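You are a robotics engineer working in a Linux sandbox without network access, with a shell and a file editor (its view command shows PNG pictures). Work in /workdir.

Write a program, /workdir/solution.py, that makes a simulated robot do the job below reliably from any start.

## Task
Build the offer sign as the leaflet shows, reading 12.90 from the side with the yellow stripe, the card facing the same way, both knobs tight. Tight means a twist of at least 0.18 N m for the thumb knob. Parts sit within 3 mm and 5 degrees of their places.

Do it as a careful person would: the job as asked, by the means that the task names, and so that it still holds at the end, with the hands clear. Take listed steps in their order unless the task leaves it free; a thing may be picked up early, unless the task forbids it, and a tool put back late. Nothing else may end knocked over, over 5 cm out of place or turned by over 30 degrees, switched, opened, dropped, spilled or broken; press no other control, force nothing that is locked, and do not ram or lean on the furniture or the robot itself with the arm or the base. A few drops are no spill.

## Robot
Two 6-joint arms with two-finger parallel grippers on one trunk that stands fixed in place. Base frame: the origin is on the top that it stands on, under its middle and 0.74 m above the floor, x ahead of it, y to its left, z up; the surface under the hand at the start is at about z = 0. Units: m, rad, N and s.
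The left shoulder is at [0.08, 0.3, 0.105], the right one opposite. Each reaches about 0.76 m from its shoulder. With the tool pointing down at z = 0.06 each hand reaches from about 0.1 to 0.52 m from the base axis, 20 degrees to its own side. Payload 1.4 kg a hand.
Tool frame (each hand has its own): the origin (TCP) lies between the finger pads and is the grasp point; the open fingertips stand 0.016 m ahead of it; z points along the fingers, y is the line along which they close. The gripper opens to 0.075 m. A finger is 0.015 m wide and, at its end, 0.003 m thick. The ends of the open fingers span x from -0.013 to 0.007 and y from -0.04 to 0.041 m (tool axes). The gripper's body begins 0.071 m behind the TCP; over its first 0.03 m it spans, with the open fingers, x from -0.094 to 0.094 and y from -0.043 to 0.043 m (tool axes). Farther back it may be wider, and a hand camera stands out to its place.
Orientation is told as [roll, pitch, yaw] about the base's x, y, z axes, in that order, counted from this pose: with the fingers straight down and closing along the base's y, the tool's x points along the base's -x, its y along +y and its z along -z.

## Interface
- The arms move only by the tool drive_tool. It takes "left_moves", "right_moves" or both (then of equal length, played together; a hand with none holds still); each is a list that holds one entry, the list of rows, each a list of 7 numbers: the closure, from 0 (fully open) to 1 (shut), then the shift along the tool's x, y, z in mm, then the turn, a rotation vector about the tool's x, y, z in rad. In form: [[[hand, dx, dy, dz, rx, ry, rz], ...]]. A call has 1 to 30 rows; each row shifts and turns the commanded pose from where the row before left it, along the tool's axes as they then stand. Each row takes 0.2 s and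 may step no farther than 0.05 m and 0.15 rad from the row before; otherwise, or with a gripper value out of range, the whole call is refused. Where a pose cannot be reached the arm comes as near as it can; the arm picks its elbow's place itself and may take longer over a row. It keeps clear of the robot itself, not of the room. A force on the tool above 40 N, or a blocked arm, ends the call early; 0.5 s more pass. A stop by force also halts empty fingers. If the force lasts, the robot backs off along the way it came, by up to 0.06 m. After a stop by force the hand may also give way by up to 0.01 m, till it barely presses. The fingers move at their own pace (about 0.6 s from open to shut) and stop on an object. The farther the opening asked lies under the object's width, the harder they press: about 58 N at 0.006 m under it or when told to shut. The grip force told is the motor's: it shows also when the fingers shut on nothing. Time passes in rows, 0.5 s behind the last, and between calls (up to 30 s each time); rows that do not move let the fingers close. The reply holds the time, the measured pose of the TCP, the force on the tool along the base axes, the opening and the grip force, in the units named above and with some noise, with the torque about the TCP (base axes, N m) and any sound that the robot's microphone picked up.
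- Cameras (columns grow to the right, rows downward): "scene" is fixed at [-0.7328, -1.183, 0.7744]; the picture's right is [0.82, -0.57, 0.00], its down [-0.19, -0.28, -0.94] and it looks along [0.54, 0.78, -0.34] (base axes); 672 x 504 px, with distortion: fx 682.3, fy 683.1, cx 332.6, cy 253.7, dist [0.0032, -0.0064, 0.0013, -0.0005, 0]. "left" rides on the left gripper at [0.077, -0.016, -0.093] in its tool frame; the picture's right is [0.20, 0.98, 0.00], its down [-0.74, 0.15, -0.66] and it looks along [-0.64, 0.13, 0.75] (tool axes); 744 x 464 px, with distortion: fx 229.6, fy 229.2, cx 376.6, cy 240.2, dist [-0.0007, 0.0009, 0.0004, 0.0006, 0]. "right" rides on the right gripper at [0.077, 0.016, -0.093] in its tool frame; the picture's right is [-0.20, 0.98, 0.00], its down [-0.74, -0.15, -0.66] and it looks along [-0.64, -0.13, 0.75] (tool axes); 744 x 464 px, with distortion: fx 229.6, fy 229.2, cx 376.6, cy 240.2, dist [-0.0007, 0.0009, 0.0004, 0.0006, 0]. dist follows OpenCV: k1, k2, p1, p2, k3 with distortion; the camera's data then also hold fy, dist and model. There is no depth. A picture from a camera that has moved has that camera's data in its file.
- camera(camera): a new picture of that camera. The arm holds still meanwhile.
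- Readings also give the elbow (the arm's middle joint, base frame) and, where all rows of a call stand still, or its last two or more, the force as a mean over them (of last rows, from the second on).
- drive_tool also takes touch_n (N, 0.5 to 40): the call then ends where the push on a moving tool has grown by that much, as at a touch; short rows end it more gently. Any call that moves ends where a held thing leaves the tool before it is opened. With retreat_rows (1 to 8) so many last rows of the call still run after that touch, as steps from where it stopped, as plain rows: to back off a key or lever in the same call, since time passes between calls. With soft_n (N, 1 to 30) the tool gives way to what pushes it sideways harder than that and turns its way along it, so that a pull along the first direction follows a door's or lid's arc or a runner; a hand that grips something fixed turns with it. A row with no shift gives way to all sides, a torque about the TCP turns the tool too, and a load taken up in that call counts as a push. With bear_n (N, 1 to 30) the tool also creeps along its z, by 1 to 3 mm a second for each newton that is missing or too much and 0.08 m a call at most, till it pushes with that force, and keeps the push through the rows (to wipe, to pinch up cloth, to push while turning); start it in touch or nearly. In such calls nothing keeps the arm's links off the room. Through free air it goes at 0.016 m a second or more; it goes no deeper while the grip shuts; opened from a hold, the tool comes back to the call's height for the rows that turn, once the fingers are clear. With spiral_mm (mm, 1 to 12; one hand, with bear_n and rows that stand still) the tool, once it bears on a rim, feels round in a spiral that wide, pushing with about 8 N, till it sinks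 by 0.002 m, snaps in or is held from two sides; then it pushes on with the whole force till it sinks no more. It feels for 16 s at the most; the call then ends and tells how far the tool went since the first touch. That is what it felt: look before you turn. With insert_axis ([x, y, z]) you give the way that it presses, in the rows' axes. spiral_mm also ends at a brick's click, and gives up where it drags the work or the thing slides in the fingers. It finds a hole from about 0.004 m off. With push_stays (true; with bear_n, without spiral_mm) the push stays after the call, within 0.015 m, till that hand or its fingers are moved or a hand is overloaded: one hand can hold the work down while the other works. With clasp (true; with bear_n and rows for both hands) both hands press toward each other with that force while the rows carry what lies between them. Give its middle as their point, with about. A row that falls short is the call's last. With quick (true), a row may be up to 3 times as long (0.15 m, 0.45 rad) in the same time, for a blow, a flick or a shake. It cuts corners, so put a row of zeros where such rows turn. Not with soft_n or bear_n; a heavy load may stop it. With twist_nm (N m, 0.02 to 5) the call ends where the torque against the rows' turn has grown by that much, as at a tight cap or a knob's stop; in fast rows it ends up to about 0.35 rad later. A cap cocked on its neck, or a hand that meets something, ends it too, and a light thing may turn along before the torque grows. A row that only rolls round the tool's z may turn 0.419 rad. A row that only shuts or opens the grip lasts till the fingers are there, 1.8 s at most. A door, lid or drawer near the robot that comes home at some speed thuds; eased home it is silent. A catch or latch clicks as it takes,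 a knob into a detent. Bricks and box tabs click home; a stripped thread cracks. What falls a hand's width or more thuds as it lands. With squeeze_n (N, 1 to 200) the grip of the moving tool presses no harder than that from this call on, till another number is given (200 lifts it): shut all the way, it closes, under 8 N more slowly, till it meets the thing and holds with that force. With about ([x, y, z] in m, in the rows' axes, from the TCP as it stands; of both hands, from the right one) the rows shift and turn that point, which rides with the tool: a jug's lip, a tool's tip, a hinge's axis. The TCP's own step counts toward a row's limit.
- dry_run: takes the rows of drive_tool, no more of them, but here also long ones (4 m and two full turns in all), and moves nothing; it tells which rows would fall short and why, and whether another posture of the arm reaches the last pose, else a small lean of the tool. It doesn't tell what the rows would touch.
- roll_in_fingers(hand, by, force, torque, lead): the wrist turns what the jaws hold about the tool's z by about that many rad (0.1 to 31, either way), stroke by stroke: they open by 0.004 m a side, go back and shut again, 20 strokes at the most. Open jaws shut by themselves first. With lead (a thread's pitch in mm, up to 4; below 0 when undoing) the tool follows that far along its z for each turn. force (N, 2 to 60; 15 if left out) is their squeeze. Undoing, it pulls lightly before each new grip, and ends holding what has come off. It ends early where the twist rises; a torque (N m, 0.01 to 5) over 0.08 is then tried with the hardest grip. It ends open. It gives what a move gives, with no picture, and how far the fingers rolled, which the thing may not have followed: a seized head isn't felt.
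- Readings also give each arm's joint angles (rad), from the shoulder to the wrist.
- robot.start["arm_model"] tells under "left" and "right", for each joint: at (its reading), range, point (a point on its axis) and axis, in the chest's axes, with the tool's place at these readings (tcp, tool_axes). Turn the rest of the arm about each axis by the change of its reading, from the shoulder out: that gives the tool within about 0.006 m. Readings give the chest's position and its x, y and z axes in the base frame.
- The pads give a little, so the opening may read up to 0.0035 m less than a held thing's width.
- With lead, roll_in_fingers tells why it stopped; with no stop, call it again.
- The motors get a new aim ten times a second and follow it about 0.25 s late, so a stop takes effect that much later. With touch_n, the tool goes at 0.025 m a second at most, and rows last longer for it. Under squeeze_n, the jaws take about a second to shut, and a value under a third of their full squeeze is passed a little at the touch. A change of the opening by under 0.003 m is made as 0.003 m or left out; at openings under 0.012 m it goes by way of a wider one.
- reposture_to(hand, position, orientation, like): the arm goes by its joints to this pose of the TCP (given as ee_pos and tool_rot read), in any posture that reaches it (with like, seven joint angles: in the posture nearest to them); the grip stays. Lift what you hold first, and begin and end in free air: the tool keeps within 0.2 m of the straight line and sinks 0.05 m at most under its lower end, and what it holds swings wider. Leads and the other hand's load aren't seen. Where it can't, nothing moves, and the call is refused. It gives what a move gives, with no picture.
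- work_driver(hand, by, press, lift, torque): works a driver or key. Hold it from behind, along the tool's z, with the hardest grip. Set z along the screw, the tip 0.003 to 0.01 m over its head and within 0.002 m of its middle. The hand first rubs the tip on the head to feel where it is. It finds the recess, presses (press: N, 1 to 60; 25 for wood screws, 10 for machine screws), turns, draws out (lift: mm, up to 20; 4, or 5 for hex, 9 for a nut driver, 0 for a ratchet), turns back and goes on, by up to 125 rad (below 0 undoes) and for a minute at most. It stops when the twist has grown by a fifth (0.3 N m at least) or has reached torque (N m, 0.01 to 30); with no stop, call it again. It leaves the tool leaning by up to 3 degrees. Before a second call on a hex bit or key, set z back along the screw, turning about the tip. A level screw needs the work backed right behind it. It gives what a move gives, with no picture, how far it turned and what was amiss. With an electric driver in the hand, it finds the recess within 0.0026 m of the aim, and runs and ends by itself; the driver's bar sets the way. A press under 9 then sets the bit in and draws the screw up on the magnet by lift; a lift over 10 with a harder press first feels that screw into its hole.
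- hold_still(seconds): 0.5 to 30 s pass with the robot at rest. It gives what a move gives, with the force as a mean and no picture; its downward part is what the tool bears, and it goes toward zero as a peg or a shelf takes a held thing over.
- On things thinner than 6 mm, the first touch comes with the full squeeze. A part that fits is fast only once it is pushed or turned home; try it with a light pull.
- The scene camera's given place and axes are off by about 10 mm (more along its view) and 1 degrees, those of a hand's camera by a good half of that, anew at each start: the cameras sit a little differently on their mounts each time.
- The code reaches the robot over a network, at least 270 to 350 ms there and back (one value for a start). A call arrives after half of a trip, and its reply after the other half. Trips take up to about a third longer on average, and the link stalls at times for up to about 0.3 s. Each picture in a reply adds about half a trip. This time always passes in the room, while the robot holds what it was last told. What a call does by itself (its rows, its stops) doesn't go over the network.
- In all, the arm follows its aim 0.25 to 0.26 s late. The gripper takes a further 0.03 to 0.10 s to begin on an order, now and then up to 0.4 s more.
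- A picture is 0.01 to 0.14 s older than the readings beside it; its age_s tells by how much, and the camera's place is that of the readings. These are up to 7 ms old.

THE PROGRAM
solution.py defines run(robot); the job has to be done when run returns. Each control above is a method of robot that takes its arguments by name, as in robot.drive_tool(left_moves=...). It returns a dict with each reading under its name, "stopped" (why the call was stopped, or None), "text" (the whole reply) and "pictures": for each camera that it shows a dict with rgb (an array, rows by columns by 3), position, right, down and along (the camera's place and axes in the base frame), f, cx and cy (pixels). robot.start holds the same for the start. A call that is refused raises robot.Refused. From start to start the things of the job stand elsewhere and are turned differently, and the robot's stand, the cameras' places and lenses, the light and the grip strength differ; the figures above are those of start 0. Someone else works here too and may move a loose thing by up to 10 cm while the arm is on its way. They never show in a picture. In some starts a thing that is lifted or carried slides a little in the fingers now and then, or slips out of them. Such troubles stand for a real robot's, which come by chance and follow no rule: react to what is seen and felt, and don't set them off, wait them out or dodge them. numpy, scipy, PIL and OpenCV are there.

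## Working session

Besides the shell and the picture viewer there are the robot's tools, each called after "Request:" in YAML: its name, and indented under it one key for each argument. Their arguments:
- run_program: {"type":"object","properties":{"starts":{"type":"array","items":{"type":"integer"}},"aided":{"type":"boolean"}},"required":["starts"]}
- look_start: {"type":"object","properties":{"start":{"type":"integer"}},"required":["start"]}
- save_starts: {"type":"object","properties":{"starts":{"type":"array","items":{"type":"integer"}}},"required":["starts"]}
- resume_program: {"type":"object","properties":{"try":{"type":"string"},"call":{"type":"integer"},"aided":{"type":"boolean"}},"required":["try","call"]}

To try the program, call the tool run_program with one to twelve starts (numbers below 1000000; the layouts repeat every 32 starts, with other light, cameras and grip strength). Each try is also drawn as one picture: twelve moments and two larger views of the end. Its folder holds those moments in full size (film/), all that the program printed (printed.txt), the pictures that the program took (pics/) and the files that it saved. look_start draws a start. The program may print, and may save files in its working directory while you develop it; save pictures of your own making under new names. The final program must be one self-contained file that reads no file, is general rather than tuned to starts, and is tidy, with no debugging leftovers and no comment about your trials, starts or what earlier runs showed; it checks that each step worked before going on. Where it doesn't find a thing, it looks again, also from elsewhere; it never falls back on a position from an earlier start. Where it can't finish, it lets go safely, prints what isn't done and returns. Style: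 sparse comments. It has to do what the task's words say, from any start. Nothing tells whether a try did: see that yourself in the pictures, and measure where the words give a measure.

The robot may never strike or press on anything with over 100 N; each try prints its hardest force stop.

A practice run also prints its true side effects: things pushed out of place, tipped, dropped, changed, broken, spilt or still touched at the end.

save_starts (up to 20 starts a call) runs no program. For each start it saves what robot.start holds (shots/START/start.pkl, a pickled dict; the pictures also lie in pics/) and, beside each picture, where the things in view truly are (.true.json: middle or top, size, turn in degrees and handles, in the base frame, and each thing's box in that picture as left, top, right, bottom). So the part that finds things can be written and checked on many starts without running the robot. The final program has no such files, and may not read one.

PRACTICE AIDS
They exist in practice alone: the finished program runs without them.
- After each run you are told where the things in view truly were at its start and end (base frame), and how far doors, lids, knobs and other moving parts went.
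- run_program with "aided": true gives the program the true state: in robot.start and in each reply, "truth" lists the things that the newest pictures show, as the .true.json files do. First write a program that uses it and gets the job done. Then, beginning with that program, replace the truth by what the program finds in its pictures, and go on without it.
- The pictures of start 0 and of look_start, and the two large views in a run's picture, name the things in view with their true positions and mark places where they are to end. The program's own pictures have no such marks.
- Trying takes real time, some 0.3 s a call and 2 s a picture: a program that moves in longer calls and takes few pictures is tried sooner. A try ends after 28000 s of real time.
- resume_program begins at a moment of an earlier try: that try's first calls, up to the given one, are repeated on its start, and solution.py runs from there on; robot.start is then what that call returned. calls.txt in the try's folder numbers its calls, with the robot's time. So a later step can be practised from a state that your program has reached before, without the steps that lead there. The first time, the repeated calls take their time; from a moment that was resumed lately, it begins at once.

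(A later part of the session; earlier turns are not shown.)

```bash
cd /workdir; cat src/f_track.py; cat src/j3_seek.py
```

```text
# ---------------------------------------------------------------- matching shapes to pictures

def block(x, y, z):
    low, high = np.array([x, y, z], float).T
    return frame((low + high) / 2), (high - low) / 2


FIXTURES = [block((-0.052, 0.052), (-0.052, 0.052), (0, 0.1)), block((-0.25, 0.03), (-0.03, 0.03), (0.1, 0.8))]
for y in (0.3, -0.3):
    FIXTURES += [block((0.02, 0.1), (y - 0.04, y + 0.04), (0, 0.15)),
                 block((0.02, 0.097), (y - 0.102, y + 0.102), (0, 0.002))]


def behind(eye, points, boxes, pad):
    """Which points are hidden from the eye by boxes."""
    if not boxes:
        return np.zeros(len(points), bool)
    back, half = inv(np.array([T for T, _ in boxes])), np.array([h for _, h in boxes])[:, None] + pad
    start = apply(back, eye)[:, None]
    rays = apply(back, points) - start + 1e-12
    cuts = np.sort([(half - start) / rays, (-half - start) / rays], 0)
    return (np.maximum(cuts[0].max(-1), 0) < np.minimum(cuts[1].min(-1), 1)).any(0)


def behind_balls(eye, points, balls):
    rays = points - eye
    along = np.clip((balls[:, :3] - eye) @ rays.T / norm(rays) ** 2, 0, 1)
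    return (norm(along[..., None] * rays - (balls[:, None, :3] - eye)) < balls[:, 3:] + 0.003).any(0)


def in_sight(picture, points, boxes):
    camera = picture.pose()
    shown = picture.lookup(picture.free, picture.pixels(apply(inv(camera), points))) > 0
    shown[shown] = ~(behind(pos(camera), points[shown], boxes, 0.001)
                     | behind_balls(pos(camera), points[shown], picture.balls))
    return shown


def colour_match(picture, shape, poses, open_view):
    """For each pose: how well the shape's colour fills its outline and ends there, and how much of it shows."""
    M = inv(picture.pose()) @ poses
    eye = pos(inv(M))

    def facing(spots, first):
        return eye @ spots[:, first:first + 3].T - (spots[:, :3] * spots[:, first:first + 3]).sum(1)

    def sample(spots, weights, colour):
        u = picture.pixels(apply(M, spots[:, :3]))
        shown = weights * picture.lookup(open_view, u)
        share = shown.sum(1) / (weights.sum(1) + 1e-9)
        return picture.tint(colour, u), shown / (shown.sum(1, keepdims=True) + 1e-9), share

    skin, halo = shape.skin, shape.halo
    inner, inner_weights, shown = sample(skin, np.maximum(facing(skin, 3), 0) * skin[:, 6], shape.colour)
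    outer, outer_weights, around = sample(halo, (facing(halo, 3) * facing(halo, 6) < 0) * halo[:, 9], shape.colour)
    high, low = (inner * inner_weights).sum(1, keepdims=True), (outer * outer_weights).sum(1, keepdims=True)
    level, step = (high + low) / 2, np.maximum(high - low, 0.1) / 3
    fits = ((ramp(inner, level - step, level + step) * inner_weights).sum(1)
            - (ramp(outer, level - step, level + step) * outer_weights).sum(1)) * ramp(high - low, 0, 0.7)[:, 0]
    if shape.badge:
        colour, spots = shape.badge
        values, weights, share = sample(spots, np.ones_like(facing(spots, 3)), colour)
        share *= ramp(facing(spots, 3)[:, 0] / norm(eye), 0.1, 0.3) / 2
        fits += share * ((np.clip(values, 0, 1) * weights).sum(1) - fits)
    return fits, np.minimum(shown, 1.5 * around)


def climb(score, poses, step, rounds=(1, 0.6, 0.35, 0.2), keep=10):
    """Random search: the best poses are scattered again and again, by less each time."""
    for shrink in rounds:
        best = poses[np.argsort(-score(poses))[:keep]]
        noise = shrink * RNG.normal(size=(24, len(best), 6)) @ step.T
        poses = np.concatenate([best, nudged(best, noise).reshape(-1, 4, 4)])
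    scores = score(poses)
    return poses[scores.argmax()], scores.max()


def root(cov):
    values, vectors = np.linalg.eigh(cov)
    return vectors * np.sqrt(np.maximum(values, 1e-14))


Fit = namedtuple("Fit", "T information pull support")


class Outline:
    """Points along those edges of a shape that a picture should show."""

    def __init__(self, picture, shape, T, boxes):
        self.picture, self.camera = picture, picture.pose()
        edges, eye = shape.edges, apply(inv(T), pos(self.camera))
        a, b = edges[:, :3], edges[:, 3:6]
        view = unit(eye - (a + b) / 2)
        facing = np.array([(view * edges[:, 6:9]).sum(1), (view * edges[:, 9:12]).sum(1)])
        visible = np.where(edges[:, 12] > 0, facing.prod(0) < 0, facing.max(0) > 0.12)
        if shape.colour == DARK:
            visible &= np.maximum(apply(T, a)[:, 2], apply(T, b)[:, 2]) > 0.002
        span = norm(np.cross(view, b - a)) / norm(eye - (a + b) / 2) * picture.focal[0]
        counts = visible * np.clip(np.round(span / 4 + 0.2), 0, 30).astype(int)
        self.edge = np.repeat(np.arange(len(edges)), counts)
        t = (np.arange(counts.sum()) - np.repeat(counts.cumsum() - counts, counts) + 0.5) / counts[self.edge]
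        self.points, self.along = a[self.edge] + t[:, None] * (b - a)[self.edge], unit(b - a)[self.edge]
        total = len(t)
        own = [(T @ frame(box[:3]), box[3:]) for box in shape.boxes]
        places = apply(T, self.points)
        kept = in_sight(picture, places, boxes) & ~behind(pos(self.camera), places, own, -0.0004)
        self.points, self.along, self.edge = self.points[kept], self.along[kept], self.edge[kept]
        self.shown = kept.sum() / max(total, 1)

    def project(self, T):
        """Pixels, steps across the edges there, and by how many steps a nudge of T moves them."""
        M = inv(self.camera) @ T
        seen = apply(M, self.points)
        u = self.picture.pixels(seen)
        normals = unit(self.picture.pixels(seen + 1e-4 * self.along @ axes(M).T) - u) @ [[0, 1], [-1, 0]]
        scaled = normals * self.picture.focal / seen[:, 2:]
        pull = np.c_[scaled, -(scaled * seen[:, :2]).sum(1) / seen[:, 2]] @ axes(self.camera).T
        stride = np.maximum(0.0006 * self.picture.focal[0] / seen[:, 2:], 1)
        return u, normals * stride, np.c_[pull, np.cross(self.points @ axes(T).T, pull)] / stride

    def contrast(self, u, normals, reach):
        """The strength of edges across each point, at offsets of half a step."""
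        offsets = np.arange(-2 * reach - 2, 2 * reach + 3) / 2
        beside = np.vstack([u + side * normals @ [[0, -1], [1, 0]] for side in (-1, 0, 1)])
        where = beside[:, None] + offsets[:, None] * np.tile(normals, (3, 1))[:, None]
        lines = self.picture.sample(where).reshape(3, len(u), -1, 3).mean(0)
        return offsets[2:-2], norm(lines[:, 4:] - lines[:, :-4]) / np.sqrt(lines[:, 2:-2].mean(2) + 15)

    def nearest_edges(self, u, normals, reach):
        offsets, strength = self.contrast(u, normals, reach)
        left, middle, right = strength[:, :-2], strength[:, 1:-1], strength[:, 2:]
        merit = ((middle >= left) & (middle > right) & (middle > 0.9)) * np.minimum(middle, 5)
        rows, k = np.arange(len(u)), (merit * np.exp(-(offsets[1:-1] / reach) ** 2)).argmax(1)
        a, b, c = left[rows, k], middle[rows, k], right[rows, k]
        shift = np.clip(0.25 * (a - c) / np.minimum(a - 2 * b + c, -1e-6), -0.25, 0.25)
        return offsets[k + 1] + shift, np.minimum(merit[rows, k] / 3, 1)

    def refine(self, T, prior, cov):
        """Fit the edges from T on. Gives the pose, what the edges tell about prior, and their support."""
        crowd = np.bincount(self.edge)[self.edge]
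        precision = np.linalg.inv(cov + 1e-12 * np.eye(6))
        for reach in (3, 2, 2):
            u, normals, J = self.project(T)
            offsets, strength = self.nearest_edges(u, normals, reach)
            start, step = between(prior, T), np.zeros(6)
            for _ in range(4):
                misses = offsets - J @ step
                weights = strength / (1 + (misses / (0.3 * reach)) ** 2) ** 2 / (0.3 ** 2 + crowd * 0.15 ** 2)
                information, pull = J.T * weights @ J, J.T @ (weights * (offsets + J @ start))
                step = np.linalg.solve(information + precision, pull) - start
            T = nudged(T, step)
        ray = pos(T) - pos(self.camera)
        floor = block_diag(0.00012 ** 2 * np.eye(3) + 0.003 ** 2 * np.outer(ray, ray),
                           0.004 ** 2 * np.eye(3) - 0.0037 ** 2 * np.outer(unit(ray), unit(ray)))
        blur = np.linalg.inv(np.eye(6) + information @ floor)
        return Fit(T, blur @ information, blur @ pull, ((strength > 0) & (abs(misses) < 0.8)).mean())


def edge_search(outlines, T, cov):
    """The pose within cov whose edges lie best on those of the outlines' pictures."""
    views = [outline.project(T) for outline in outlines]
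    moves = np.vstack([J for _, _, J in views]) @ root(cov)
    spread = norm(moves).max()
    if spread < 0.8:
        return T
    reach = int(min(3 * spread + 2, 24))
    strength = np.vstack([outline.contrast(u, normals, reach)[1] for outline, (u, normals, _) in zip(outlines, views)])
    strength = np.minimum(strength / 4, 1) ** 0.7
    best, rows = np.zeros((1, 6)), np.arange(len(moves))
    for shrink in (1, 0.5, 0.25, 0.12):
        table = cv2.GaussianBlur(strength, (0, 0), 1 + 0.5 * spread * shrink, sigmaY=0.01)
        trials = best[RNG.integers(len(best), size=700)] + shrink * RNG.normal(size=(700, 6))
        trials[:len(best)] = best
        columns = np.clip(2 * (trials @ moves.T + reach) + 0.5, 0, 4 * reach).astype(int)
        best = trials[np.argsort(0.002 * norm(trials) ** 2 - table[rows, columns].mean(1))[:12]]
    return nudged(T, root(cov) @ best[0])
# ---------------------------------------------------------------- finding things again

LYING = 0.042
FALLEN = np.array([1, 1, 1, 15, 15, 15]) * 1e-3
CUBE_TURNS = np.reshape(sorted(Rotation.create_group("O").as_matrix(), key=lambda R: R[:, 2] @ [1, 2, 3]), (6, 4, 3, 3))


class Traces:
    """How far each pixel of a picture is from an edge that no known thing explains, for each of eight slants."""

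    def __init__(self, picture, view, known):
        self.picture, self.view = picture, view
        image = cv2.GaussianBlur(np.sqrt(picture.rgb.astype(np.float32) + 15), (0, 0), 0.8)
        dx, dy = (np.int16(20 * cv2.Sobel(image, -1, *order)) for order in ((1, 0), (0, 1)))
        edges = cv2.Canny(dx, dy, 25, 45, L2gradient=True) * view
        for thing in known:
            ends = apply(inv(picture.pose()) @ thing.pose(), thing.shape.edges[:, :6].reshape(-1, 2, 3))
            cv2.polylines(edges, picture.pixels(ends).round().astype(np.int32), False, 0, 3)
        slant = np.angle(((dx + 1j * dy) ** 2).sum(-1)) / 2 + QUARTER
        blanks = [(edges == 0) | (abs(wrap(slant - k * np.pi / 8, np.pi)) > 0.33) for k in range(8)]
        self.apart = np.float16([cv2.distanceTransform(np.uint8(blank), cv2.DIST_L2, 3).clip(0, 99) for blank in blanks])

    def match(self, shape, poses, slack):
        """For each pose: how well the shape's edges lie within slack of the picture's, and how much of it shows."""
        M = np.float32(inv(self.picture.pose()) @ poses)
        middles, runs, *faces, outline_only = np.split(shape.dashes, [3, 6, 9, 12], 1)
        first, second = (pos(inv(M)) @ face.T - (middles * face).sum(1) for face in faces)
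        seen, runs = apply(M, middles), runs @ axes(M).swapaxes(-1, -2)
        runs = runs[..., :2] - seen[..., :2] * runs[..., 2:] / seen[..., 2:]
        outer = norm(runs) * (first * second < 0)
        inner = norm(runs) * ramp(np.minimum(first, second) / norm(seen), 0.05, 0.3) * (1 - outline_only.T)
        slants = np.round(np.arctan2(runs[..., 1], runs[..., 0]) * 8 / np.pi).astype(int)
        x, y = np.moveaxis(np.clip(self.picture.pixels(seen) + 0.5, 0, self.picture.last).astype(int), -1, 0)
        width = 1 + slack * self.picture.focal[0] / np.maximum(seen[..., 2], 0.05)
        along, across = (1 / (1 + (self.apart[(slants + turn) % 8, y, x] / width) ** 2) for turn in (0, 4))
        found, shown = along - across / 2, (outer * self.view[y, x]).sum(1) + 1e-6
        fits = ((found * outer + 0.6 * (found - 0.25) * inner) * self.view[y, x]).sum(1) / shown
        if shape.colour != METAL:
            fits *= 0.3 + 0.7 * np.maximum(colour_match(self.picture, shape, poses, self.view)[0], 0)
        return fits, shown / (outer.sum(1) + 1e-4)


def trace_score(shape, traces, slack, poses):
    fits, shown = np.moveaxis([each.match(shape, poses, slack) for each in traces], 1, 0)
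    above_table = ramp(poses[:, 2, 3] - shape.resting(axes(poses))[:, 2, 3], -0.012, -0.001)
    return (fits * shown).sum(0) / (shown.sum(0) + 1) * above_table


def strewn(shape, centre, radius):
    """Random poses about centre, a little tilted, on the table or as if on something."""
    count = int(250000 * radius)
    spots = np.c_[centre[:2] + RNG.uniform(-radius, radius, (count, 2)), RNG.choice([0, 0, 0.012, 0.024], count)]
    tilts = exp_rot(RNG.normal(size=(count, 3)) * RNG.uniform(0, 0.3, (count, 1)))
    turns = rot(2, RNG.uniform(0, 2 * np.pi, count)) @ RNG.choice(rests_of(shape), count)
    return shifted(shape.resting(tilts @ turns), spots)


class Seeker(Reader):
    """Looks for things that have been moved or dropped, and tells how they lie."""

    def traces(self, sought):
        low = [thing for thing in self.known() if thing.pose()[2, 3] < 0.02 and thing is not sought]
        return {picture: Traces(picture, self.open_view(picture, [sought, *low]), low) for picture in self.pictures}

    def trace(self, shape, poses, traces):
        """The pose near the given ones, however tilted, that fits the traces best, and its score."""
        near = [traces[picture] for picture in self.nearest_views(poses[0], traces, 5)]
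        shift, spin = np.maximum(shape.size / 12, 0.005), np.minimum(0.012 / norm(shape.size * (1 - np.eye(3))), 0.35)
        for slack, rounds in ((0.003, (1.2, 1, 0.6)), (0.0004, (0.6, 0.4, 0.25, 0.15, 0.1, 0.06))):
            step = block_diag(axes(poses[0]) * shift, axes(poses[0]) * spin)
            T, score = climb(partial(trace_score, shape, near, slack), poses, step, rounds, keep=6)
            poses = T[None]
        return T, score

    def likeliest(self, thing, poses):
        """Of the poses, as they are or laid flat: the one whose edges show best, and the share of them that shows."""
        trials, boxes = [], self.boxes([thing])
        for T in poses:
            for pose, doubt in ((T, 0.05), (nearest_rest(thing.shape, T), 0)):
                self.put(thing, pose, FALLEN)
                counts, shares = np.array([(len(Outline(picture, thing.shape, pose, boxes).points) + 1e-6,
                                            self.track(picture, thing, need=np.inf) or 0.3)
                                           for picture in self.nearest_views(poses[0], self.pictures, 5)]).T
                trials.append((pose, np.average(shares, weights=counts) - doubt, counts.sum()))
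        level = 0.72 * max(share for _, share, _ in trials)
        return max(trials, key=lambda trial: (trial[1] - level) * trial[2])[:2]

    def stance(self, thing, T, traces):
        return self.likeliest(thing, [T] + [self.trace(thing.shape, T @ frame(R=turns), traces)[0] for turns in CUBE_TURNS])

    def rummage(self, thing, centre, radius, least):
        """Look for a thing that may lie on others or lean on them."""
        shape, traces, hits = thing.shape, self.traces(thing), []

        def room(poses):
            return gaps_to_boxes(apply(poses, shape.rim), 0, self.boxes()).min(-1)

        poses = strewn(shape, centre, radius)
        scores = [trace_score(shape, traces.values(), 0.006, part) for part in np.array_split(poses, len(poses) // 1000)]
        poses = poses[np.argsort(-np.concatenate(scores))[:3000]]
        poses = poses[room(poses) > -0.008]
        while len(poses) and len(hits) < 14:
            close = norm(pos(poses) - pos(poses[0])) < 0.02 + shape.size.max() / 8
            T, score = self.trace(shape, poses[close][:30], traces)
            hits.append((T, score * ramp(room(T), -0.009, -0.003)))
            poses = poses[~close]
        T, score = max(hits, key=lambda hit: hit[1] * self.support(thing, hit[0], self.pictures, FALLEN))
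        T, share = self.stance(thing, T, traces)
        note("rummage %s" % np.round(pos(T), 3), [score, share], None)
        thing.T = None
        if 2 * score * share > least:
            self.tumbled.add(thing)
            self.put(thing, T, FALLEN)

    def examine(self, thing):
        """Look at a thing that has tumbled from above and from two sides, to tell which way up it lies."""
        points = apply(thing.T, grid([-0.5, 0, 0.5], [-0.5, 0.5], [-0.5, 0, 0.5]) * thing.shape.size)
        sideways = unit(np.cross(thing.T[:3, thing.shape.size.argmax()] + 0.01 * EX, EZ))

        def merit(way, shown, rays, q):
            ray = rays.mean(1)
            return 3 * shown.mean(1) * ramp(norm(ray), 0.7, 0.15) * ramp(unit(ray) @ unit(way), 0.3, 1)

        for way in (EZ, 0.7 * EZ + sideways, 0.7 * EZ - sideways):
            self.best_view(points, partial(merit, way), [thing])
        self.settle_on(thing, self.stance(thing, thing.T, self.traces(thing))[0], self.pictures, FALLEN)

    def find_again(self, things, guesses=()):
        """Look for things that are no longer where they were: at the poses guessed for the first, nearby, everywhere."""
        first, centre = things[0], pos(things[0].pose())
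        stowed = self.stowed if first is self.holder else []
        for arm in sorted(self.arms, key=lambda arm: norm(pos(arm.tool()) - centre), reverse=True):
            self.park(arm)
        for thing in [*things, *stowed]:
            thing.T = None
        heights = [0.05] + [pos(T)[2] + first.shape.size[2] / 2 for T in guesses] + [0.165] * len(stowed)
        self.unseen = self.unseen + [(inv(self.base.T) @ frame(centre * [1, 1, 0]), np.r_[0.2, 0.2, max(heights) - 0.01])]
        self.pictures = []
        try:
            for radius, times, least in ((0.17, 2.5, 0.52), (0.17, 5, 0.38), (0.35, 3, 0.38), (0.8, 3, 0.38)):
                self.cover(centre, radius, times, self.take_in)
                share, T = max(((self.support(first, T, self.pictures, STANDING), T) for T in guesses if first.T is None),
                               key=lambda hit: hit[0], default=(0, None))
                note("guess", share, None)
                for thing in things[int(share > 0.7):]:
                    turns = np.array([R for R in rests_of(thing.shape) if R[2, 2] > -0.5 or thing in self.tumbled])
                    self.assign([thing], [thing.shape], self.pictures, centre, radius, turns, least)
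                if first.T is None and share > 0.55:
                    self.settle_on(first, T, self.pictures, STANDING)
                for thing in things:
                    if thing.T is None and least < 0.5:
                        self.rummage(thing, centre, *((radius, least) if radius < 0.5 else (0.17, 0.25)))
                if all(thing.T is not None for thing in things):
                    break
            if stowed and first.T is not None:
                self.fill_holder(self.pictures)
        finally:
            self.unseen.pop()
```

```bash
cd /workdir; cat dev/both.py; cat dev/par.sh; ls runs | grep -E "^03[45]"; du -sh runs; df -h . | tail -1
```

```text
# python dev/both.py run call [zoom]: the belief after a look with both cameras, drawn on its pictures
from off import *
def replay(run,call):
    L=looks(run);c=max(x for x in L if x<call);j=L[c];arm,t=j.focus;names=pic_names(run);ps=[]
    for a,n in ((j.other(arm),names[c+1]),(arm,names[c+2])):
        s=json.load(open(f'/workdir/runs/{run}/pics/{n}.json'));s['rgb']=cv2.imread(f'/workdir/runs/{run}/pics/{n}.png')[...,::-1].copy()
        a.read_pose(camera_told(s)@j.drive.tool_from_camera[a]);ps.append(Picture(a,j.arms,s))
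    return j,arm,t,ps
if __name__=='__main__':
    ims=[]
    for call in sys.argv[2:]:
        j,arm,t,ps=replay(sys.argv[1],int(call))
        for p in ps: print({x.name:round(float(s),2) for x,s in j.take_in(p,skip=[t]).items() if s is not None})
        print([(x.name,r1(pos(inv(j.base.T)@x.T)+[0,0,.018]),r1((inv(j.base.T)@x.T)[:2,2])) for x in j.posts])
        for p in ps[:1]:
            im=draw(p,[(x.shape,x.pose()) for x in j.known() if x is not j.leaflet],2,j.boxes([x for x in j.things]));ims.append(im)
    sheet(ims,1)
# par.sh script items... : run on two cores
s=$1;shift;a=();b=();k=0;for x in "$@";do if ((k++%2));then a+=($x);else b+=($x);fi;done
export OMP_NUM_THREADS=1;python $s "${a[@]}" >/tmp/a.txt 2>&1 & python $s "${b[@]}" >/tmp/b.txt 2>&1;wait;cat /tmp/b.txt /tmp/a.txt
034_start128
034_start129
034_start132
034_start135
034_start138
034_start139
034_start140
034_start142
034_start143
034_start145
034_start149
034_start158
035_start164
035_start167
035_start182
035_start183
035_start184
035_start185
035_start186
035_start187
035_start188
035_start189
035_start190
035_start191
11G	runs
/dev/vda        252G   13G   69G  16% /
```

```bash
cd /workdir; cat > dev/a3.py <<'E'
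from off import *
INV={v:k for k,v in MARK.items()}
def truex(j,truth):
    tb=[t for t in truth if t['name']=='sign base'][0];B=inv(tpose(tb))
    return {MARK[t['name'].split()[1]]:pos(B@tpose(t)) for t in truth if tname(t['name'])=='tile'}
for run in sys.argv[1:]:
    L=looks(run);names=pic_names(run);calls=sorted(L)
    for c,nxt in zip(calls,calls[1:]):
        j=L[c];arm,t=j.focus;row=j.built.intersection(j.tiles)
        if t not in j.tiles or not row or (t.arm and not (run.endswith('185') and c==505)): continue
        ps=[]
        for a,n in ((j.other(arm),names[c+1]),(arm,names[c+2])):
            s=json.load(open(f'/workdir/runs/{run}/pics/{n}.json'));s['rgb']=cv2.imread(f'/workdir/runs/{run}/pics/{n}.png')[...,::-1].copy()
            a.read_pose(camera_told(s)@j.drive.tool_from_camera[a]);ps.append(Picture(a,j.arms,s))
        tx=truex(j,L[nxt].truth);order=list(j.things);snap=j.snapshot();line='%s %d %s'%(run,c,t.name)
        for mode in (0,1):
            line+=' |'
            for dx in (0,0.005,-0.005):
                j.things=list(order);j.restore(snap)
                for x in row: x.T=shifted(x.T,dx*j.base.T[:3,0])
                if mode:
                    j.things.sort(key=lambda thing:"0192.".find(thing.name[-1]))
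                    push=np.zeros(len(j.cov));push[[x.slots[:3] for x in row]]=0.003*j.base.T[:3,0];j.cov+=np.outer(push,push)
                for p in ps: j.take_in(p,skip=[t])
                e=[(pos(inv(j.base.T)@x.T)-tx[x.name[-1]])[0]*1000 for x in row]
                line+=' %5.1f'%max(e,key=abs)
        print(line,flush=True)
E
time bash dev/par.sh dev/a3.py $(ls runs | grep -E "^03[45]") > /tmp/a3.txt; cat /tmp/a3.txt
```

```text
034_start128 349 tile 2 |  -0.5  -0.2  -0.7 |  -0.5  -0.3  -0.5
034_start128 418 tile 9 |  -0.7   0.5  -2.6 |  -2.1  -2.1   0.8
034_start128 460 tile 1 |  -1.0   0.9  -6.9 |  -1.5  -0.9  -2.5
034_start128 521 tile 0 |   1.5   6.5  -4.4 |  -1.4   1.5   1.6
034_start138 340 tile 2 |   0.4   1.1  -0.2 |   0.4   0.9   0.3
034_start138 375 tile 9 |   1.2   6.2  -1.4 |   1.1  -1.5   0.2
034_start138 409 tile 1 |  -2.1  -2.1  -8.6 |  -1.3  -2.2  -1.4
034_start138 481 tile 0 |   3.4   8.4  -2.1 |   0.6   1.2  -0.5
034_start138 529 tile 0 |  -1.7   6.0  -6.2 |  -1.8  -1.8  -2.0
034_start140 358 tile 2 |  -0.3  -0.1  -0.5 |  -0.2  -0.4  -0.2
034_start140 419 tile 9 |   0.2   0.6  -0.3 |   0.2   0.3  -0.1
034_start140 462 tile 1 |  -1.2   0.7 -10.8 |   0.9   0.9  -0.9
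034_start140 499 tile 0 |   2.7   9.6  -2.8 |   2.6   9.8  -2.4
034_start143 379 tile 2 |  -0.2   0.3  -0.3 |  -0.1   0.2  -0.2
034_start143 447 tile 9 |   0.4   7.6   0.1 |   0.3   0.3   0.3
034_start143 539 tile 1 |  -0.6   0.9  -7.7 |   1.8   1.4  -2.3
034_start143 579 tile 0 |   1.0   7.9  -5.8 |  -1.9  -1.3  -2.6
034_start149 357 tile 2 |  -0.3  -0.1  -0.8 |  -0.3  -0.3  -0.6
034_start149 416 tile 9 |  -1.4   2.6  -1.1 |  -1.4  -1.3  -0.9
034_start149 458 tile 1 |  -4.6  -1.8 -15.6 |  -2.7  -1.7  -3.8
034_start149 493 tile 0 |   3.0   9.8  -2.8 |   1.1   9.9  -1.4
035_start164 397 tile 2 |   0.6   0.7   0.3 |   0.5   0.5   0.4
035_start164 432 tile 9 |  -1.3   7.5  -1.9 |  -1.4   1.4  -1.5
035_start164 471 tile 1 |  -3.0   4.0  -8.0 |  -1.5  -0.9  -3.7
035_start164 512 tile 0 |   3.7  10.0  -3.0 |   1.7   1.7   1.6
035_start182 385 tile 2 |  -0.4  -0.2  -1.4 |  -0.3  -0.2  -0.4
035_start182 424 tile 9 |  -0.6   0.3  -1.1 |  -0.9   0.2  -1.0
035_start182 492 tile 1 |  -2.0   3.3  -7.0 |  -1.3   0.7  -2.3
035_start182 562 tile 0 |   1.3   6.3  -4.0 |   1.3   3.0  -1.0
035_start184 342 tile 2 |   0.4   0.6  -1.4 |   0.4   0.5   0.4
035_start184 393 tile 9 |  -1.7  -0.5  -1.9 |  -1.5   1.3  -1.7
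035_start184 461 tile 1 |  -2.1   1.9  -8.1 |   1.3   1.4   1.2
035_start184 535 tile 0 |   2.5   6.4  -4.2 |   1.6   2.6  -1.2
035_start186 543 tile 2 |  -0.1  -0.1  -0.4 |  -0.2  -0.1  -0.2
035_start186 585 tile 9 |  -2.5   0.5  -2.6 |  -2.6  -2.6  -1.3
035_start186 653 tile 1 |  -5.5   1.1 -10.4 |  -1.9   1.0  -3.0
035_start186 695 tile 0 |   4.5   9.5  -7.4 |   4.5   9.5  -7.4
035_start186 725 tile 0 |   6.4  11.4  -5.5 |   4.1   5.2  -5.1
035_start188 365 tile 2 |   1.0   1.1   0.8 |   1.1  17.6   0.9
035_start188 454 tile 9 |   3.8  17.0   0.3 |   0.3   1.4   1.5
035_start188 520 tile 1 |  -3.4   2.7  -8.4 |  -3.4   1.7  -8.4
035_start188 557 tile 0 |   3.1   8.1  -4.8 |   2.4   2.8  -2.7
035_start190 380 tile 2 |   0.1   0.2  -0.2 |   0.1   0.1  -0.1
035_start190 455 tile 9 |   0.6   0.7   0.3 |  -1.4   0.6   0.3
035_start190 515 tile 1 |   1.2   1.2  -8.6 |   1.4   1.6   1.3
035_start190 556 tile 0 |   2.2   7.2  -3.8 |   0.9   1.2   1.4
034_start129 458 tile 2 |   0.2   0.3  -0.0 |   0.2   0.2   0.1
034_start129 505 tile 9 |   0.7   0.8  -0.4 |   0.6   0.7  -0.4
034_start129 571 tile 1 |   0.5   3.7  -7.0 |  -1.2   0.6  -1.7
034_start129 656 tile 0 |   2.8   7.7  -3.9 |   2.9   7.9  -1.6
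034_start135 407 tile 2 |   0.5   0.7   0.3 |   0.5   0.6   0.5
034_start135 443 tile 9 |   0.5   1.2  -4.5 |  -0.4  -1.4  -0.4
034_start135 483 tile 1 |  -2.5   2.5  -8.1 |  -1.0  -0.5  -1.7
034_start135 544 tile 0 |   2.2   7.2  -4.6 |  -2.4  -2.1  -2.7
034_start139 343 tile 2 |  -1.4  -0.5  -1.2 |  -1.0  -0.8  -1.1
034_start139 383 tile 9 |  -2.8   7.6  -3.5 |  -2.5  -2.5  -2.5
034_start139 425 tile 1 |  -4.3  -2.5 -12.0 |  -2.6  -2.5  -2.6
034_start139 466 tile 0 |   3.6   8.6  -4.7 |  -3.3  -1.3  -3.3
034_start142 407 tile 2 |   0.2   0.3   0.1 |   0.2   0.2   0.2
034_start142 506 tile 9 |   1.7   9.3  -4.9 |  16.4  16.6  -4.2
034_start142 574 tile 1 |  -5.3  -0.3 -10.3 |  -2.7  -2.2  -3.3
034_start142 627 tile 0 |  -3.3   7.2  -8.3 |  -3.3   7.2  -6.7
034_start145 357 tile 2 |   0.2   0.3  -1.1 |   0.3   0.2   0.2
034_start145 421 tile 9 |   1.8   6.8  -1.6 |   1.3  -0.8   0.2
034_start145 479 tile 1 |  -1.0   5.8  -7.5 |   1.9   3.2  -1.0
034_start145 525 tile 0 |   1.7   6.7   1.2 |  -1.0   2.2  -1.1
035_start167 436 tile 2 |  -0.2  -0.0  -0.2 |  -0.1  -0.1  -0.2
035_start167 472 tile 9 |   2.7   7.7  -0.7 |   2.1  19.0   1.0
035_start167 527 tile 1 |  -1.1   3.6  -7.8 |   0.7  -0.4  -0.4
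035_start167 590 tile 0 |   3.4   8.4  -2.4 |  -1.3   1.8  -4.1
035_start183 402 tile 2 |  -0.1   0.6  -0.7 |  -0.1  -0.0  -0.6
035_start183 445 tile 9 |   1.3  -0.9  -0.8 |   1.0  -1.1  -0.5
035_start183 506 tile 1 |  -2.3   3.6  -7.3 |   1.1   0.5  -3.8
035_start183 574 tile 0 |  -0.7   5.5  -5.6 |  -0.6   5.5  -5.6
035_start185 364 tile 2 |   0.5   0.6   0.1 |   0.5   0.5   0.4
035_start185 414 tile 9 |   5.2  10.2  -0.6 |  -0.6   0.4  -0.6
035_start185 505 tile 1 | -10.4  -5.4 -15.4 |  -4.6  -4.3  -4.8
035_start187 309 tile 2 |   0.2   0.3   0.2 |   0.2   0.2   0.3
035_start187 345 tile 9 |  -1.1  15.8  -0.9 |  -1.3  -1.2  -0.6
035_start187 411 tile 1 |  -1.3  -1.7  -8.3 |  -1.5  -1.1  -2.3
035_start187 452 tile 0 |   3.6   8.6  -1.6 |   1.1   1.5  -1.1
035_start191 351 tile 2 |  -0.1   0.3 -16.9 |   0.2   0.3 -10.8
035_start191 431 tile 9 |   3.0   8.0  -0.5 |   2.9   3.9   1.9
035_start191 469 tile 1 |  -1.6   5.8  -1.2 |  -1.6   1.3  -0.9
035_start191 546 tile 0 |  -1.6   5.2  -6.6 |   1.4   1.6  -1.2
real	0m46.803s
user	1m27.026s
sys	0m0.634s
```

```bash
cd /workdir; grep -n "^POST\|^TILE" src/c_shapes.py; cat > dev/a4.py <<'E'
from off import *
def truex(j,truth):
    tb=[t for t in truth if t['name']=='sign base'][0];B=inv(tpose(tb))
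    return {MARK[t['name'].split()[1]]:pos(B@tpose(t)) for t in truth if tname(t['name'])=='tile'}
for run in sys.argv[1:]:
    L=looks(run);calls=sorted(L);line=run
    for c,nxt in zip(calls,calls[1:]):
        j=L[c];arm,t=j.focus;row=j.built.intersection(j.tiles)
        if t not in j.tiles or t.arm: continue
        tx=truex(j,L[nxt].truth)
        line+=' |%s '%t.name[-1]+' '.join('%.0f'%((tx[m][0]-TILE_PLACES[m])*1000) for m in PRICE if any(x.name[-1]==m for x in row|{t}))
    print(line,flush=True)
E
time bash dev/par.sh dev/a4.py $(ls runs | grep -E "^03[345]")
```

```text
113:TILE_RAIL = rail(14, RED).patch((0, 0, 14), (160, 15))
121:POST = (Shape((20, 20, 170), METAL).box((12, 12, 148)).box((20, 20, 4), (0, 0, 22), painted=False)
129:TILE_WIDTHS = {"1": 31, "2": 35, ".": 17, "9": 36, "0": 37, "3": 34, "6": 36}
130:TILES = {mark: Shape((width, 14, 50), YELLOW).box((width, 14, 50)) for mark, width in TILE_WIDTHS.items()}
033_start101 |. 1 |2 0 1 |9 -1 -1 2 |1 3 3 2 2 |0 1 0 -0 -1 -0
033_start104 |. -1 |2 1 0 |9 -0 -1 1 |1 1 2 1 1 |0 -2 -2 -3 -3 -3
Traceback (most recent call last):
  File "/workdir/dev/a4.py", line 6, in <module>
    L=looks(run);calls=sorted(L);line=run
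  File "/workdir/dev/off.py", line 62, in looks
    f=open(f'/workdir/runs/{run}/looks.pkl','rb');out={}
FileNotFoundError: [Errno 2] No such file or directory: '/workdir/runs/033_start107/looks.pkl'
033_start102 |. 1 |2 1 1 |9 1 1 1 |1 1 1 1 1 |0 -0 -1 -1 -2 -2
033_start105 |. -2 |2 1 0 |9 0 -0 1 |1 3 3 2 2 |0 1 0 -0 -2 1
033_start109 |. 0 |2 -0 2 |9 -1 -2 0 |1 3 4 4 2 |0 2 1 0 -1 2
033_start114 |. -2 |2 1 1 |9 -4 -5 -4 |1 1 2 1 1 |0 1 0 -1 -2 0
033_start116 |. 1 |2 1 1 |9 1 1 1 |1 3 4 4 3 |0 1 0 -0 -1 -0
033_start99 |. -1 |2 -0 -1 |9 -0 -1 0 |1 -1 2 1 0 |0 -2 -2 -3 -3 -2
034_start129 |. 0 |2 -0 0 |9 -1 -2 -1 |1 1 1 0 -1 |0 -1 -1 -2 -3 -2
034_start135 |. -2 |2 0 -1 |9 0 -1 2 |1 3 3 2 3 |0 1 0 -1 -0 1
034_start139 |. 0 |2 4 4 |9 -0 -1 0 |1 5 5 5 3 |0 2 1 0 -1 -1
034_start142 |. 3 |2 -1 3 |9 -1 -1 2 |1 4 4 4 3 |0 3 2 2 1 1
034_start145 |. -1 |2 1 1 |9 -0 -1 -1 |1 0 1 0 0 |0 -1 -1 -2 -2 -2
034_start158 |. -0
035_start167 |. -1 |2 1 2 |9 0 -1 1 |1 2 2 1 2 |0 -1 -1 -2 -2 -3
035_start183 |. 1 |2 -0 1 |9 -0 -0 -1 |1 0 2 2 1 |0 0 -0 -0 -1 -0
035_start185 |. -1 |2 0 -1 |9 -5 -6 -2
035_start187 |. 0 |2 -1 0 |9 -1 -2 -1 |1 2 2 1 1 |0 -1 -1 -2 -3 -2
035_start189
035_start191 |. -2 |2 2 4 |9 1 1 1 |1 -1 1 1 1 |0 -1 1 1 -0 1
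real	0m0.853s
user	0m1.109s
sys	0m0.146s
```

```bash
cd /workdir; ls start0/pics shots | head -20; python - <<'E'
import json,glob
f=sorted(glob.glob('/workdir/shots/1/**/*.true.json',recursive=True));print(f)
for x in f:
    d=json.load(open(x))
    for t in (d if isinstance(d,list) else d.get('things',d)): print(t)
E
sed -n 100,135p src/c_shapes.py
```

```text
shots:
0
1
10
11
12
13
14
15
16
17
18
19
2
20
21
22
23
24
25
['/workdir/shots/1/pics/000_left.true.json', '/workdir/shots/1/pics/000_right.true.json', '/workdir/shots/1/pics/000_scene.true.json']
{'name': 'tile rail', 'centre': [0.493, 0.174, 0.007], 'size': [0.236, 0.024, 0.014], 'yaw': 86.0, 'tilt': 0, 'foot_top_z': [0.0, 0.014], 'box': [132, 181, 367, 257]}
{'name': 'card rail', 'centre': [0.317, 0.245, 0.01], 'size': [0.236, 0.024, 0.02], 'yaw': -54.0, 'tilt': 0, 'foot_top_z': [0.0, 0.02], 'box': [196, 0, 444, 129]}
{'name': 'top rail', 'centre': [0.435, 0.208, 0.006], 'size': [0.236, 0.024, 0.012], 'yaw': -86.0, 'tilt': 0, 'foot_top_z': [0.0, 0.012], 'box': [154, 147, 413, 209]}
{'name': 'sign post', 'centre': [0.425, -0.038, 0.091], 'size': [0.02, 0.02, 0.17], 'yaw': -87.0, 'tilt': 0, 'foot_top_z': [0.006, 0.176]}
{'name': 'sign post', 'centre': [0.429, -0.098, 0.091], 'size': [0.02, 0.02, 0.17], 'yaw': -87.0, 'tilt': 0, 'foot_top_z': [0.006, 0.176]}
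{'name': 'offer card', 'centre': [0.471, -0.066, 0.043], 'size': [0.17, 0.004, 0.062], 'yaw': -87.0, 'tilt': 0, 'foot_top_z': [0.012, 0.074], 'box': [-12, 161, 74, 206]}
{'name': 'figure one tile', 'centre': [0.267, -0.393, 0.025], 'size': [0.031, 0.014, 0.05], 'yaw': -148.0, 'tilt': 0, 'foot_top_z': [0.0, 0.05]}
{'name': 'figure two tile', 'centre': [0.353, -0.216, 0.025], 'size': [0.035, 0.014, 0.05], 'yaw': -6.0, 'tilt': 0, 'foot_top_z': [0.0, 0.05]}
{'name': 'decimal point tile', 'centre': [0.239, -0.23, 0.025], 'size': [0.017, 0.014, 0.05], 'yaw': -120.0, 'tilt': 0, 'foot_top_z': [0.0, 0.05]}
{'name': 'figure nine tile', 'centre': [0.425, -0.326, 0.025], 'size': [0.036, 0.014, 0.05], 'yaw': -134.0, 'tilt': 0, 'foot_top_z': [0.0, 0.05]}
{'name': 'figure zero tile', 'centre': [0.395, -0.381, 0.025], 'size': [0.037, 0.014, 0.05], 'yaw': 13.0, 'tilt': 0, 'foot_top_z': [0.0, 0.05]}
{'name': 'thumb knob', 'centre': [0.154, 0.312, 0.01], 'size': [0.028, 0.028, 0.02], 'yaw': -22.0, 'tilt': 0, 'foot_top_z': [0.0, 0.02]}
{'name': 'thumb knob', 'centre': [0.083, 0.077, 0.01], 'size': [0.028, 0.028, 0.02], 'yaw': 121.0, 'tilt': 0, 'foot_top_z': [0.0, 0.02]}
{'name': 'figure three tile', 'centre': [0.315, -0.4, 0.025], 'size': [0.034, 0.014, 0.05], 'yaw': -86.0, 'tilt': 0, 'foot_top_z': [0.0, 0.05]}
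{'name': 'figure six tile', 'centre': [0.235, -0.33, 0.025], 'size': [0.036, 0.014, 0.05], 'yaw': -92.0, 'tilt': 0, 'foot_top_z': [0.0, 0.05]}
{'name': 'offer sign leaflet', 'centre': [0.618, -0.289, 0.133], 'size': [0.42, 0.193, 0.265], 'yaw': -88.0, 'tilt': 0, 'foot_top_z': [0.0, 0.265], 'box': [-12, 199, 110, 315]}
{'name': 'tile rail', 'centre': [0.493, 0.174, 0.007], 'size': [0.236, 0.024, 0.014], 'yaw': 86.0, 'tilt': 0, 'foot_top_z': [0.0, 0.014]}
{'name': 'card rail', 'centre': [0.317, 0.245, 0.01], 'size': [0.236, 0.024, 0.02], 'yaw': -54.0, 'tilt': 0, 'foot_top_z': [0.0, 0.02]}
{'name': 'top rail', 'centre': [0.435, 0.208, 0.006], 'size': [0.236, 0.024, 0.012], 'yaw': -86.0, 'tilt': 0, 'foot_top_z': [0.0, 0.012]}
{'name': 'sign post', 'centre': [0.425, -0.038, 0.091], 'size': [0.02, 0.02, 0.17], 'yaw': -87.0, 'tilt': 0, 'foot_top_z': [0.006, 0.176], 'box': [688, 122, 768, 168]}
{'name': 'sign post', 'centre': [0.429, -0.098, 0.091], 'size': [0.02, 0.02, 0.17], 'yaw': -87.0, 'tilt': 0, 'foot_top_z': [0.006, 0.176], 'box': [603, 143, 768, 238]}
{'name': 'offer card', 'centre': [0.471, -0.066, 0.043], 'size': [0.17, 0.004, 0.062], 'yaw': -87.0, 'tilt': 0, 'foot_top_z': [0.012, 0.074], 'box': [534, 172, 768, 250]}
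{'name': 'figure one tile', 'centre': [0.267, -0.393, 0.025], 'size': [0.031, 0.014, 0.05], 'yaw': -148.0, 'tilt': 0, 'foot_top_z': [0.0, 0.05], 'box': [145, 0, 211, 16]}
{'name': 'figure two tile', 'centre': [0.353, -0.216, 0.025], 'size': [0.035, 0.014, 0.05], 'yaw': -6.0, 'tilt': 0, 'foot_top_z': [0.0, 0.05], 'box': [454, 44, 510, 117]}
{'name': 'decimal point tile', 'centre': [0.239, -0.23, 0.025], 'size': [0.017, 0.014, 0.05], 'yaw': -120.0, 'tilt': 0, 'foot_top_z': [0.0, 0.05]}
{'name': 'figure nine tile', 'centre': [0.425, -0.326, 0.025], 'size': [0.036, 0.014, 0.05], 'yaw': -134.0, 'tilt': 0, 'foot_top_z': [0.0, 0.05], 'box': [323, 174, 370, 229]}
{'name': 'figure zero tile', 'centre': [0.395, -0.381, 0.025], 'size': [0.037, 0.014, 0.05], 'yaw': 13.0, 'tilt': 0, 'foot_top_z': [0.0, 0.05], 'box': [246, 150, 305, 215]}
{'name': 'thumb knob', 'centre': [0.154, 0.312, 0.01], 'size': [0.028, 0.028, 0.02], 'yaw': -22.0, 'tilt': 0, 'foot_top_z': [0.0, 0.02]}
{'name': 'thumb knob', 'centre': [0.083, 0.077, 0.01], 'size': [0.028, 0.028, 0.02], 'yaw': 121.0, 'tilt': 0, 'foot_top_z': [0.0, 0.02]}
{'name': 'figure three tile', 'centre': [0.315, -0.4, 0.025], 'size': [0.034, 0.014, 0.05], 'yaw': -86.0, 'tilt': 0, 'foot_top_z': [0.0, 0.05], 'box': [143, 55, 245, 101]}
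{'name': 'figure six tile', 'centre': [0.235, -0.33, 0.025], 'size': [0.036, 0.014, 0.05], 'yaw': -92.0, 'tilt': 0, 'foot_top_z': [0.0, 0.05]}
{'name': 'offer sign leaflet', 'centre': [0.618, -0.289, 0.133], 'size': [0.42, 0.193, 0.265], 'yaw': -88.0, 'tilt': 0, 'foot_top_z': [0.0, 0.265], 'box': [224, 229, 719, 483]}
{'name': 'tile rail', 'centre': [0.493, 0.174, 0.007], 'size': [0.236, 0.024, 0.014], 'yaw': 86.0, 'tilt': 0, 'foot_top_z': [0.0, 0.014], 'box': [51, 294, 186, 346]}
{'name': 'card rail', 'centre': [0.317, 0.245, 0.01], 'size': [0.236, 0.024, 0.02], 'yaw': -54.0, 'tilt': 0, 'foot_top_z': [0.0, 0.02], 'box': [110, 321, 191, 422]}
{'name': 'top rail', 'centre': [0.435, 0.208, 0.006], 'size': [0.236, 0.024, 0.012], 'yaw': -86.0, 'tilt': 0, 'foot_top_z': [0.0, 0.012], 'box': [51, 306, 189, 369]}
{'name': 'sign post', 'centre': [0.425, -0.038, 0.091], 'size': [0.02, 0.02, 0.17], 'yaw': -87.0, 'tilt': 0, 'foot_top_z': [0.006, 0.176], 'box': [256, 192, 272, 282]}
{'name': 'sign post', 'centre': [0.429, -0.098, 0.091], 'size': [0.02, 0.02, 0.17], 'yaw': -87.0, 'tilt': 0, 'foot_top_z': [0.006, 0.176], 'box': [279, 187, 296, 273]}
{'name': 'offer card', 'centre': [0.471, -0.066, 0.043], 'size': [0.17, 0.004, 0.062], 'yaw': -87.0, 'tilt': 0, 'foot_top_z': [0.012, 0.074], 'box': [240, 237, 283, 274]}
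{'name': 'figure one tile', 'centre': [0.267, -0.393, 0.025], 'size': [0.031, 0.014, 0.05], 'yaw': -148.0, 'tilt': 0, 'foot_top_z': [0.0, 0.05], 'box': [445, 239, 462, 266]}
{'name': 'figure two tile', 'centre': [0.353, -0.216, 0.025], 'size': [0.035, 0.014, 0.05], 'yaw': -6.0, 'tilt': 0, 'foot_top_z': [0.0, 0.05], 'box': [353, 249, 372, 280]}
{'name': 'decimal point tile', 'centre': [0.239, -0.23, 0.025], 'size': [0.017, 0.014, 0.05], 'yaw': -120.0, 'tilt': 0, 'foot_top_z': [0.0, 0.05], 'box': [412, 260, 425, 291]}
{'name': 'figure nine tile', 'centre': [0.425, -0.326, 0.025], 'size': [0.036, 0.014, 0.05], 'yaw': -134.0, 'tilt': 0, 'foot_top_z': [0.0, 0.05], 'box': [359, 232, 378, 258]}
{'name': 'figure zero tile', 'centre': [0.395, -0.381, 0.025], 'size': [0.037, 0.014, 0.05], 'yaw': 13.0, 'tilt': 0, 'foot_top_z': [0.0, 0.05], 'box': [387, 229, 406, 255]}
{'name': 'thumb knob', 'centre': [0.154, 0.312, 0.01], 'size': [0.028, 0.028, 0.02], 'yaw': -22.0, 'tilt': 0, 'foot_top_z': [0.0, 0.02], 'box': [179, 419, 207, 447]}
{'name': 'thumb knob', 'centre': [0.083, 0.077, 0.01], 'size': [0.028, 0.028, 0.02], 'yaw': 121.0, 'tilt': 0, 'foot_top_z': [0.0, 0.02], 'box': [373, 363, 397, 385]}
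{'name': 'figure three tile', 'centre': [0.315, -0.4, 0.025], 'size': [0.034, 0.014, 0.05], 'yaw': -86.0, 'tilt': 0, 'foot_top_z': [0.0, 0.05], 'box': [427, 233, 441, 262]}
{'name': 'figure six tile', 'centre': [0.235, -0.33, 0.025], 'size': [0.036, 0.014, 0.05], 'yaw': -92.0, 'tilt': 0, 'foot_top_z': [0.0, 0.05], 'box': [441, 247, 459, 279]}
{'name': 'offer sign leaflet', 'centre': [0.618, -0.289, 0.133], 'size': [0.42, 0.193, 0.265], 'yaw': -88.0, 'tilt': 0, 'foot_top_z': [0.0, 0.265], 'box': [206, 117, 379, 259]}


def spaced(length, step, least):
    count = max(round(length / step), least)
    return ((np.arange(count) + 0.5) / count - 0.5) * length


def rail(height, colour):
    return Shape((236, 24, height), colour).box((236, 24, height))


SPAN = 100
BASE = Shape((260, 96, 36), DARK).box((260, 96, 12)).patch((0, -35, 15), (121, 17), EZ, YELLOW)
TILE_RAIL = rail(14, RED).patch((0, 0, 14), (160, 15))
CARD_RAIL = rail(20, WHITE).patch((0, 0, 20), (171, 4.6)).patch((0, 0, 0), (160, 15), -EZ)
TOP_RAIL = rail(12, DARK).patch((0, 0, 0), (171, 4.6), -EZ)
for end in (-SPAN, SPAN):
    BASE.box((26, 26, 24), (end, 0, 12), foot=False, painted=False).patch((end, 0, 36), (12.8, 12.8))
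    TILE_RAIL.patch((end, 0, 14), (12.7, 12.7)).patch((end, 0, 0), (12.7, 12.7), -EZ)
    CARD_RAIL.patch((end, 0, 20), (12.8, 12.8)).patch((end, 0, 0), (12.8, 12.8), -EZ)
    TOP_RAIL.loop(3.75 * SPOKES[::3] + (end, 0, 12), EZ).loop(3.75 * SPOKES[::3] + (end, 0, 0), -EZ)
POST = (Shape((20, 20, 170), METAL).box((12, 12, 148)).box((20, 20, 4), (0, 0, 22), painted=False)
        .rod(3, 148, 170).ring(3, 170, EZ).box((5, 5, 22), (0, 0, 148), edges=False, painted=False))
HOLDER = Shape((200, 80, 24), WOOD).box((200, 80, 24))
CARD = Shape((170, 4, 62), WHITE).box((170, 4, 62)).patch((-55, -2, 30.5), (50, 49), -EY, GREEN)
KNOB = (Shape((28, 28, 20), DARK).box((23, 23, 14), (0, 0, 6), edges=False, solid=False)
        .ring(12.5, 20, EZ).rod(13.8, 6.5, 18).ring(13.5, 6, -EZ).rod(7.5, 0, 6).ring(7.2, 0, -EZ).loop(3 * SPOKES[::3], -EZ))
for size, z in (((18, 18, 13), 6.5), ((25, 9, 13), 6.5), ((9, 25, 13), 6.5), ((10, 10, 6.5), 0)):
    KNOB.box(size, (0, 0, z), edges=False, painted=False)
TILE_WIDTHS = {"1": 31, "2": 35, ".": 17, "9": 36, "0": 37, "3": 34, "6": 36}
TILES = {mark: Shape((width, 14, 50), YELLOW).box((width, 14, 50)) for mark, width in TILE_WIDTHS.items()}
LEAFLET = (Shape((420, 2, 297), WHITE).box((420, 2, 297)).patch((100.5, -1, 47), (181, 65), -EY, DARK)
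           .box((420, 70, 200), (0, 36, 0), edges=False, painted=False))
LEAFLET_LEAN = rot(0, -0.47)
HALF_TURNS = np.array([np.eye(3), rot(0, np.pi), rot(1, np.pi), rot(2, np.pi)])
```

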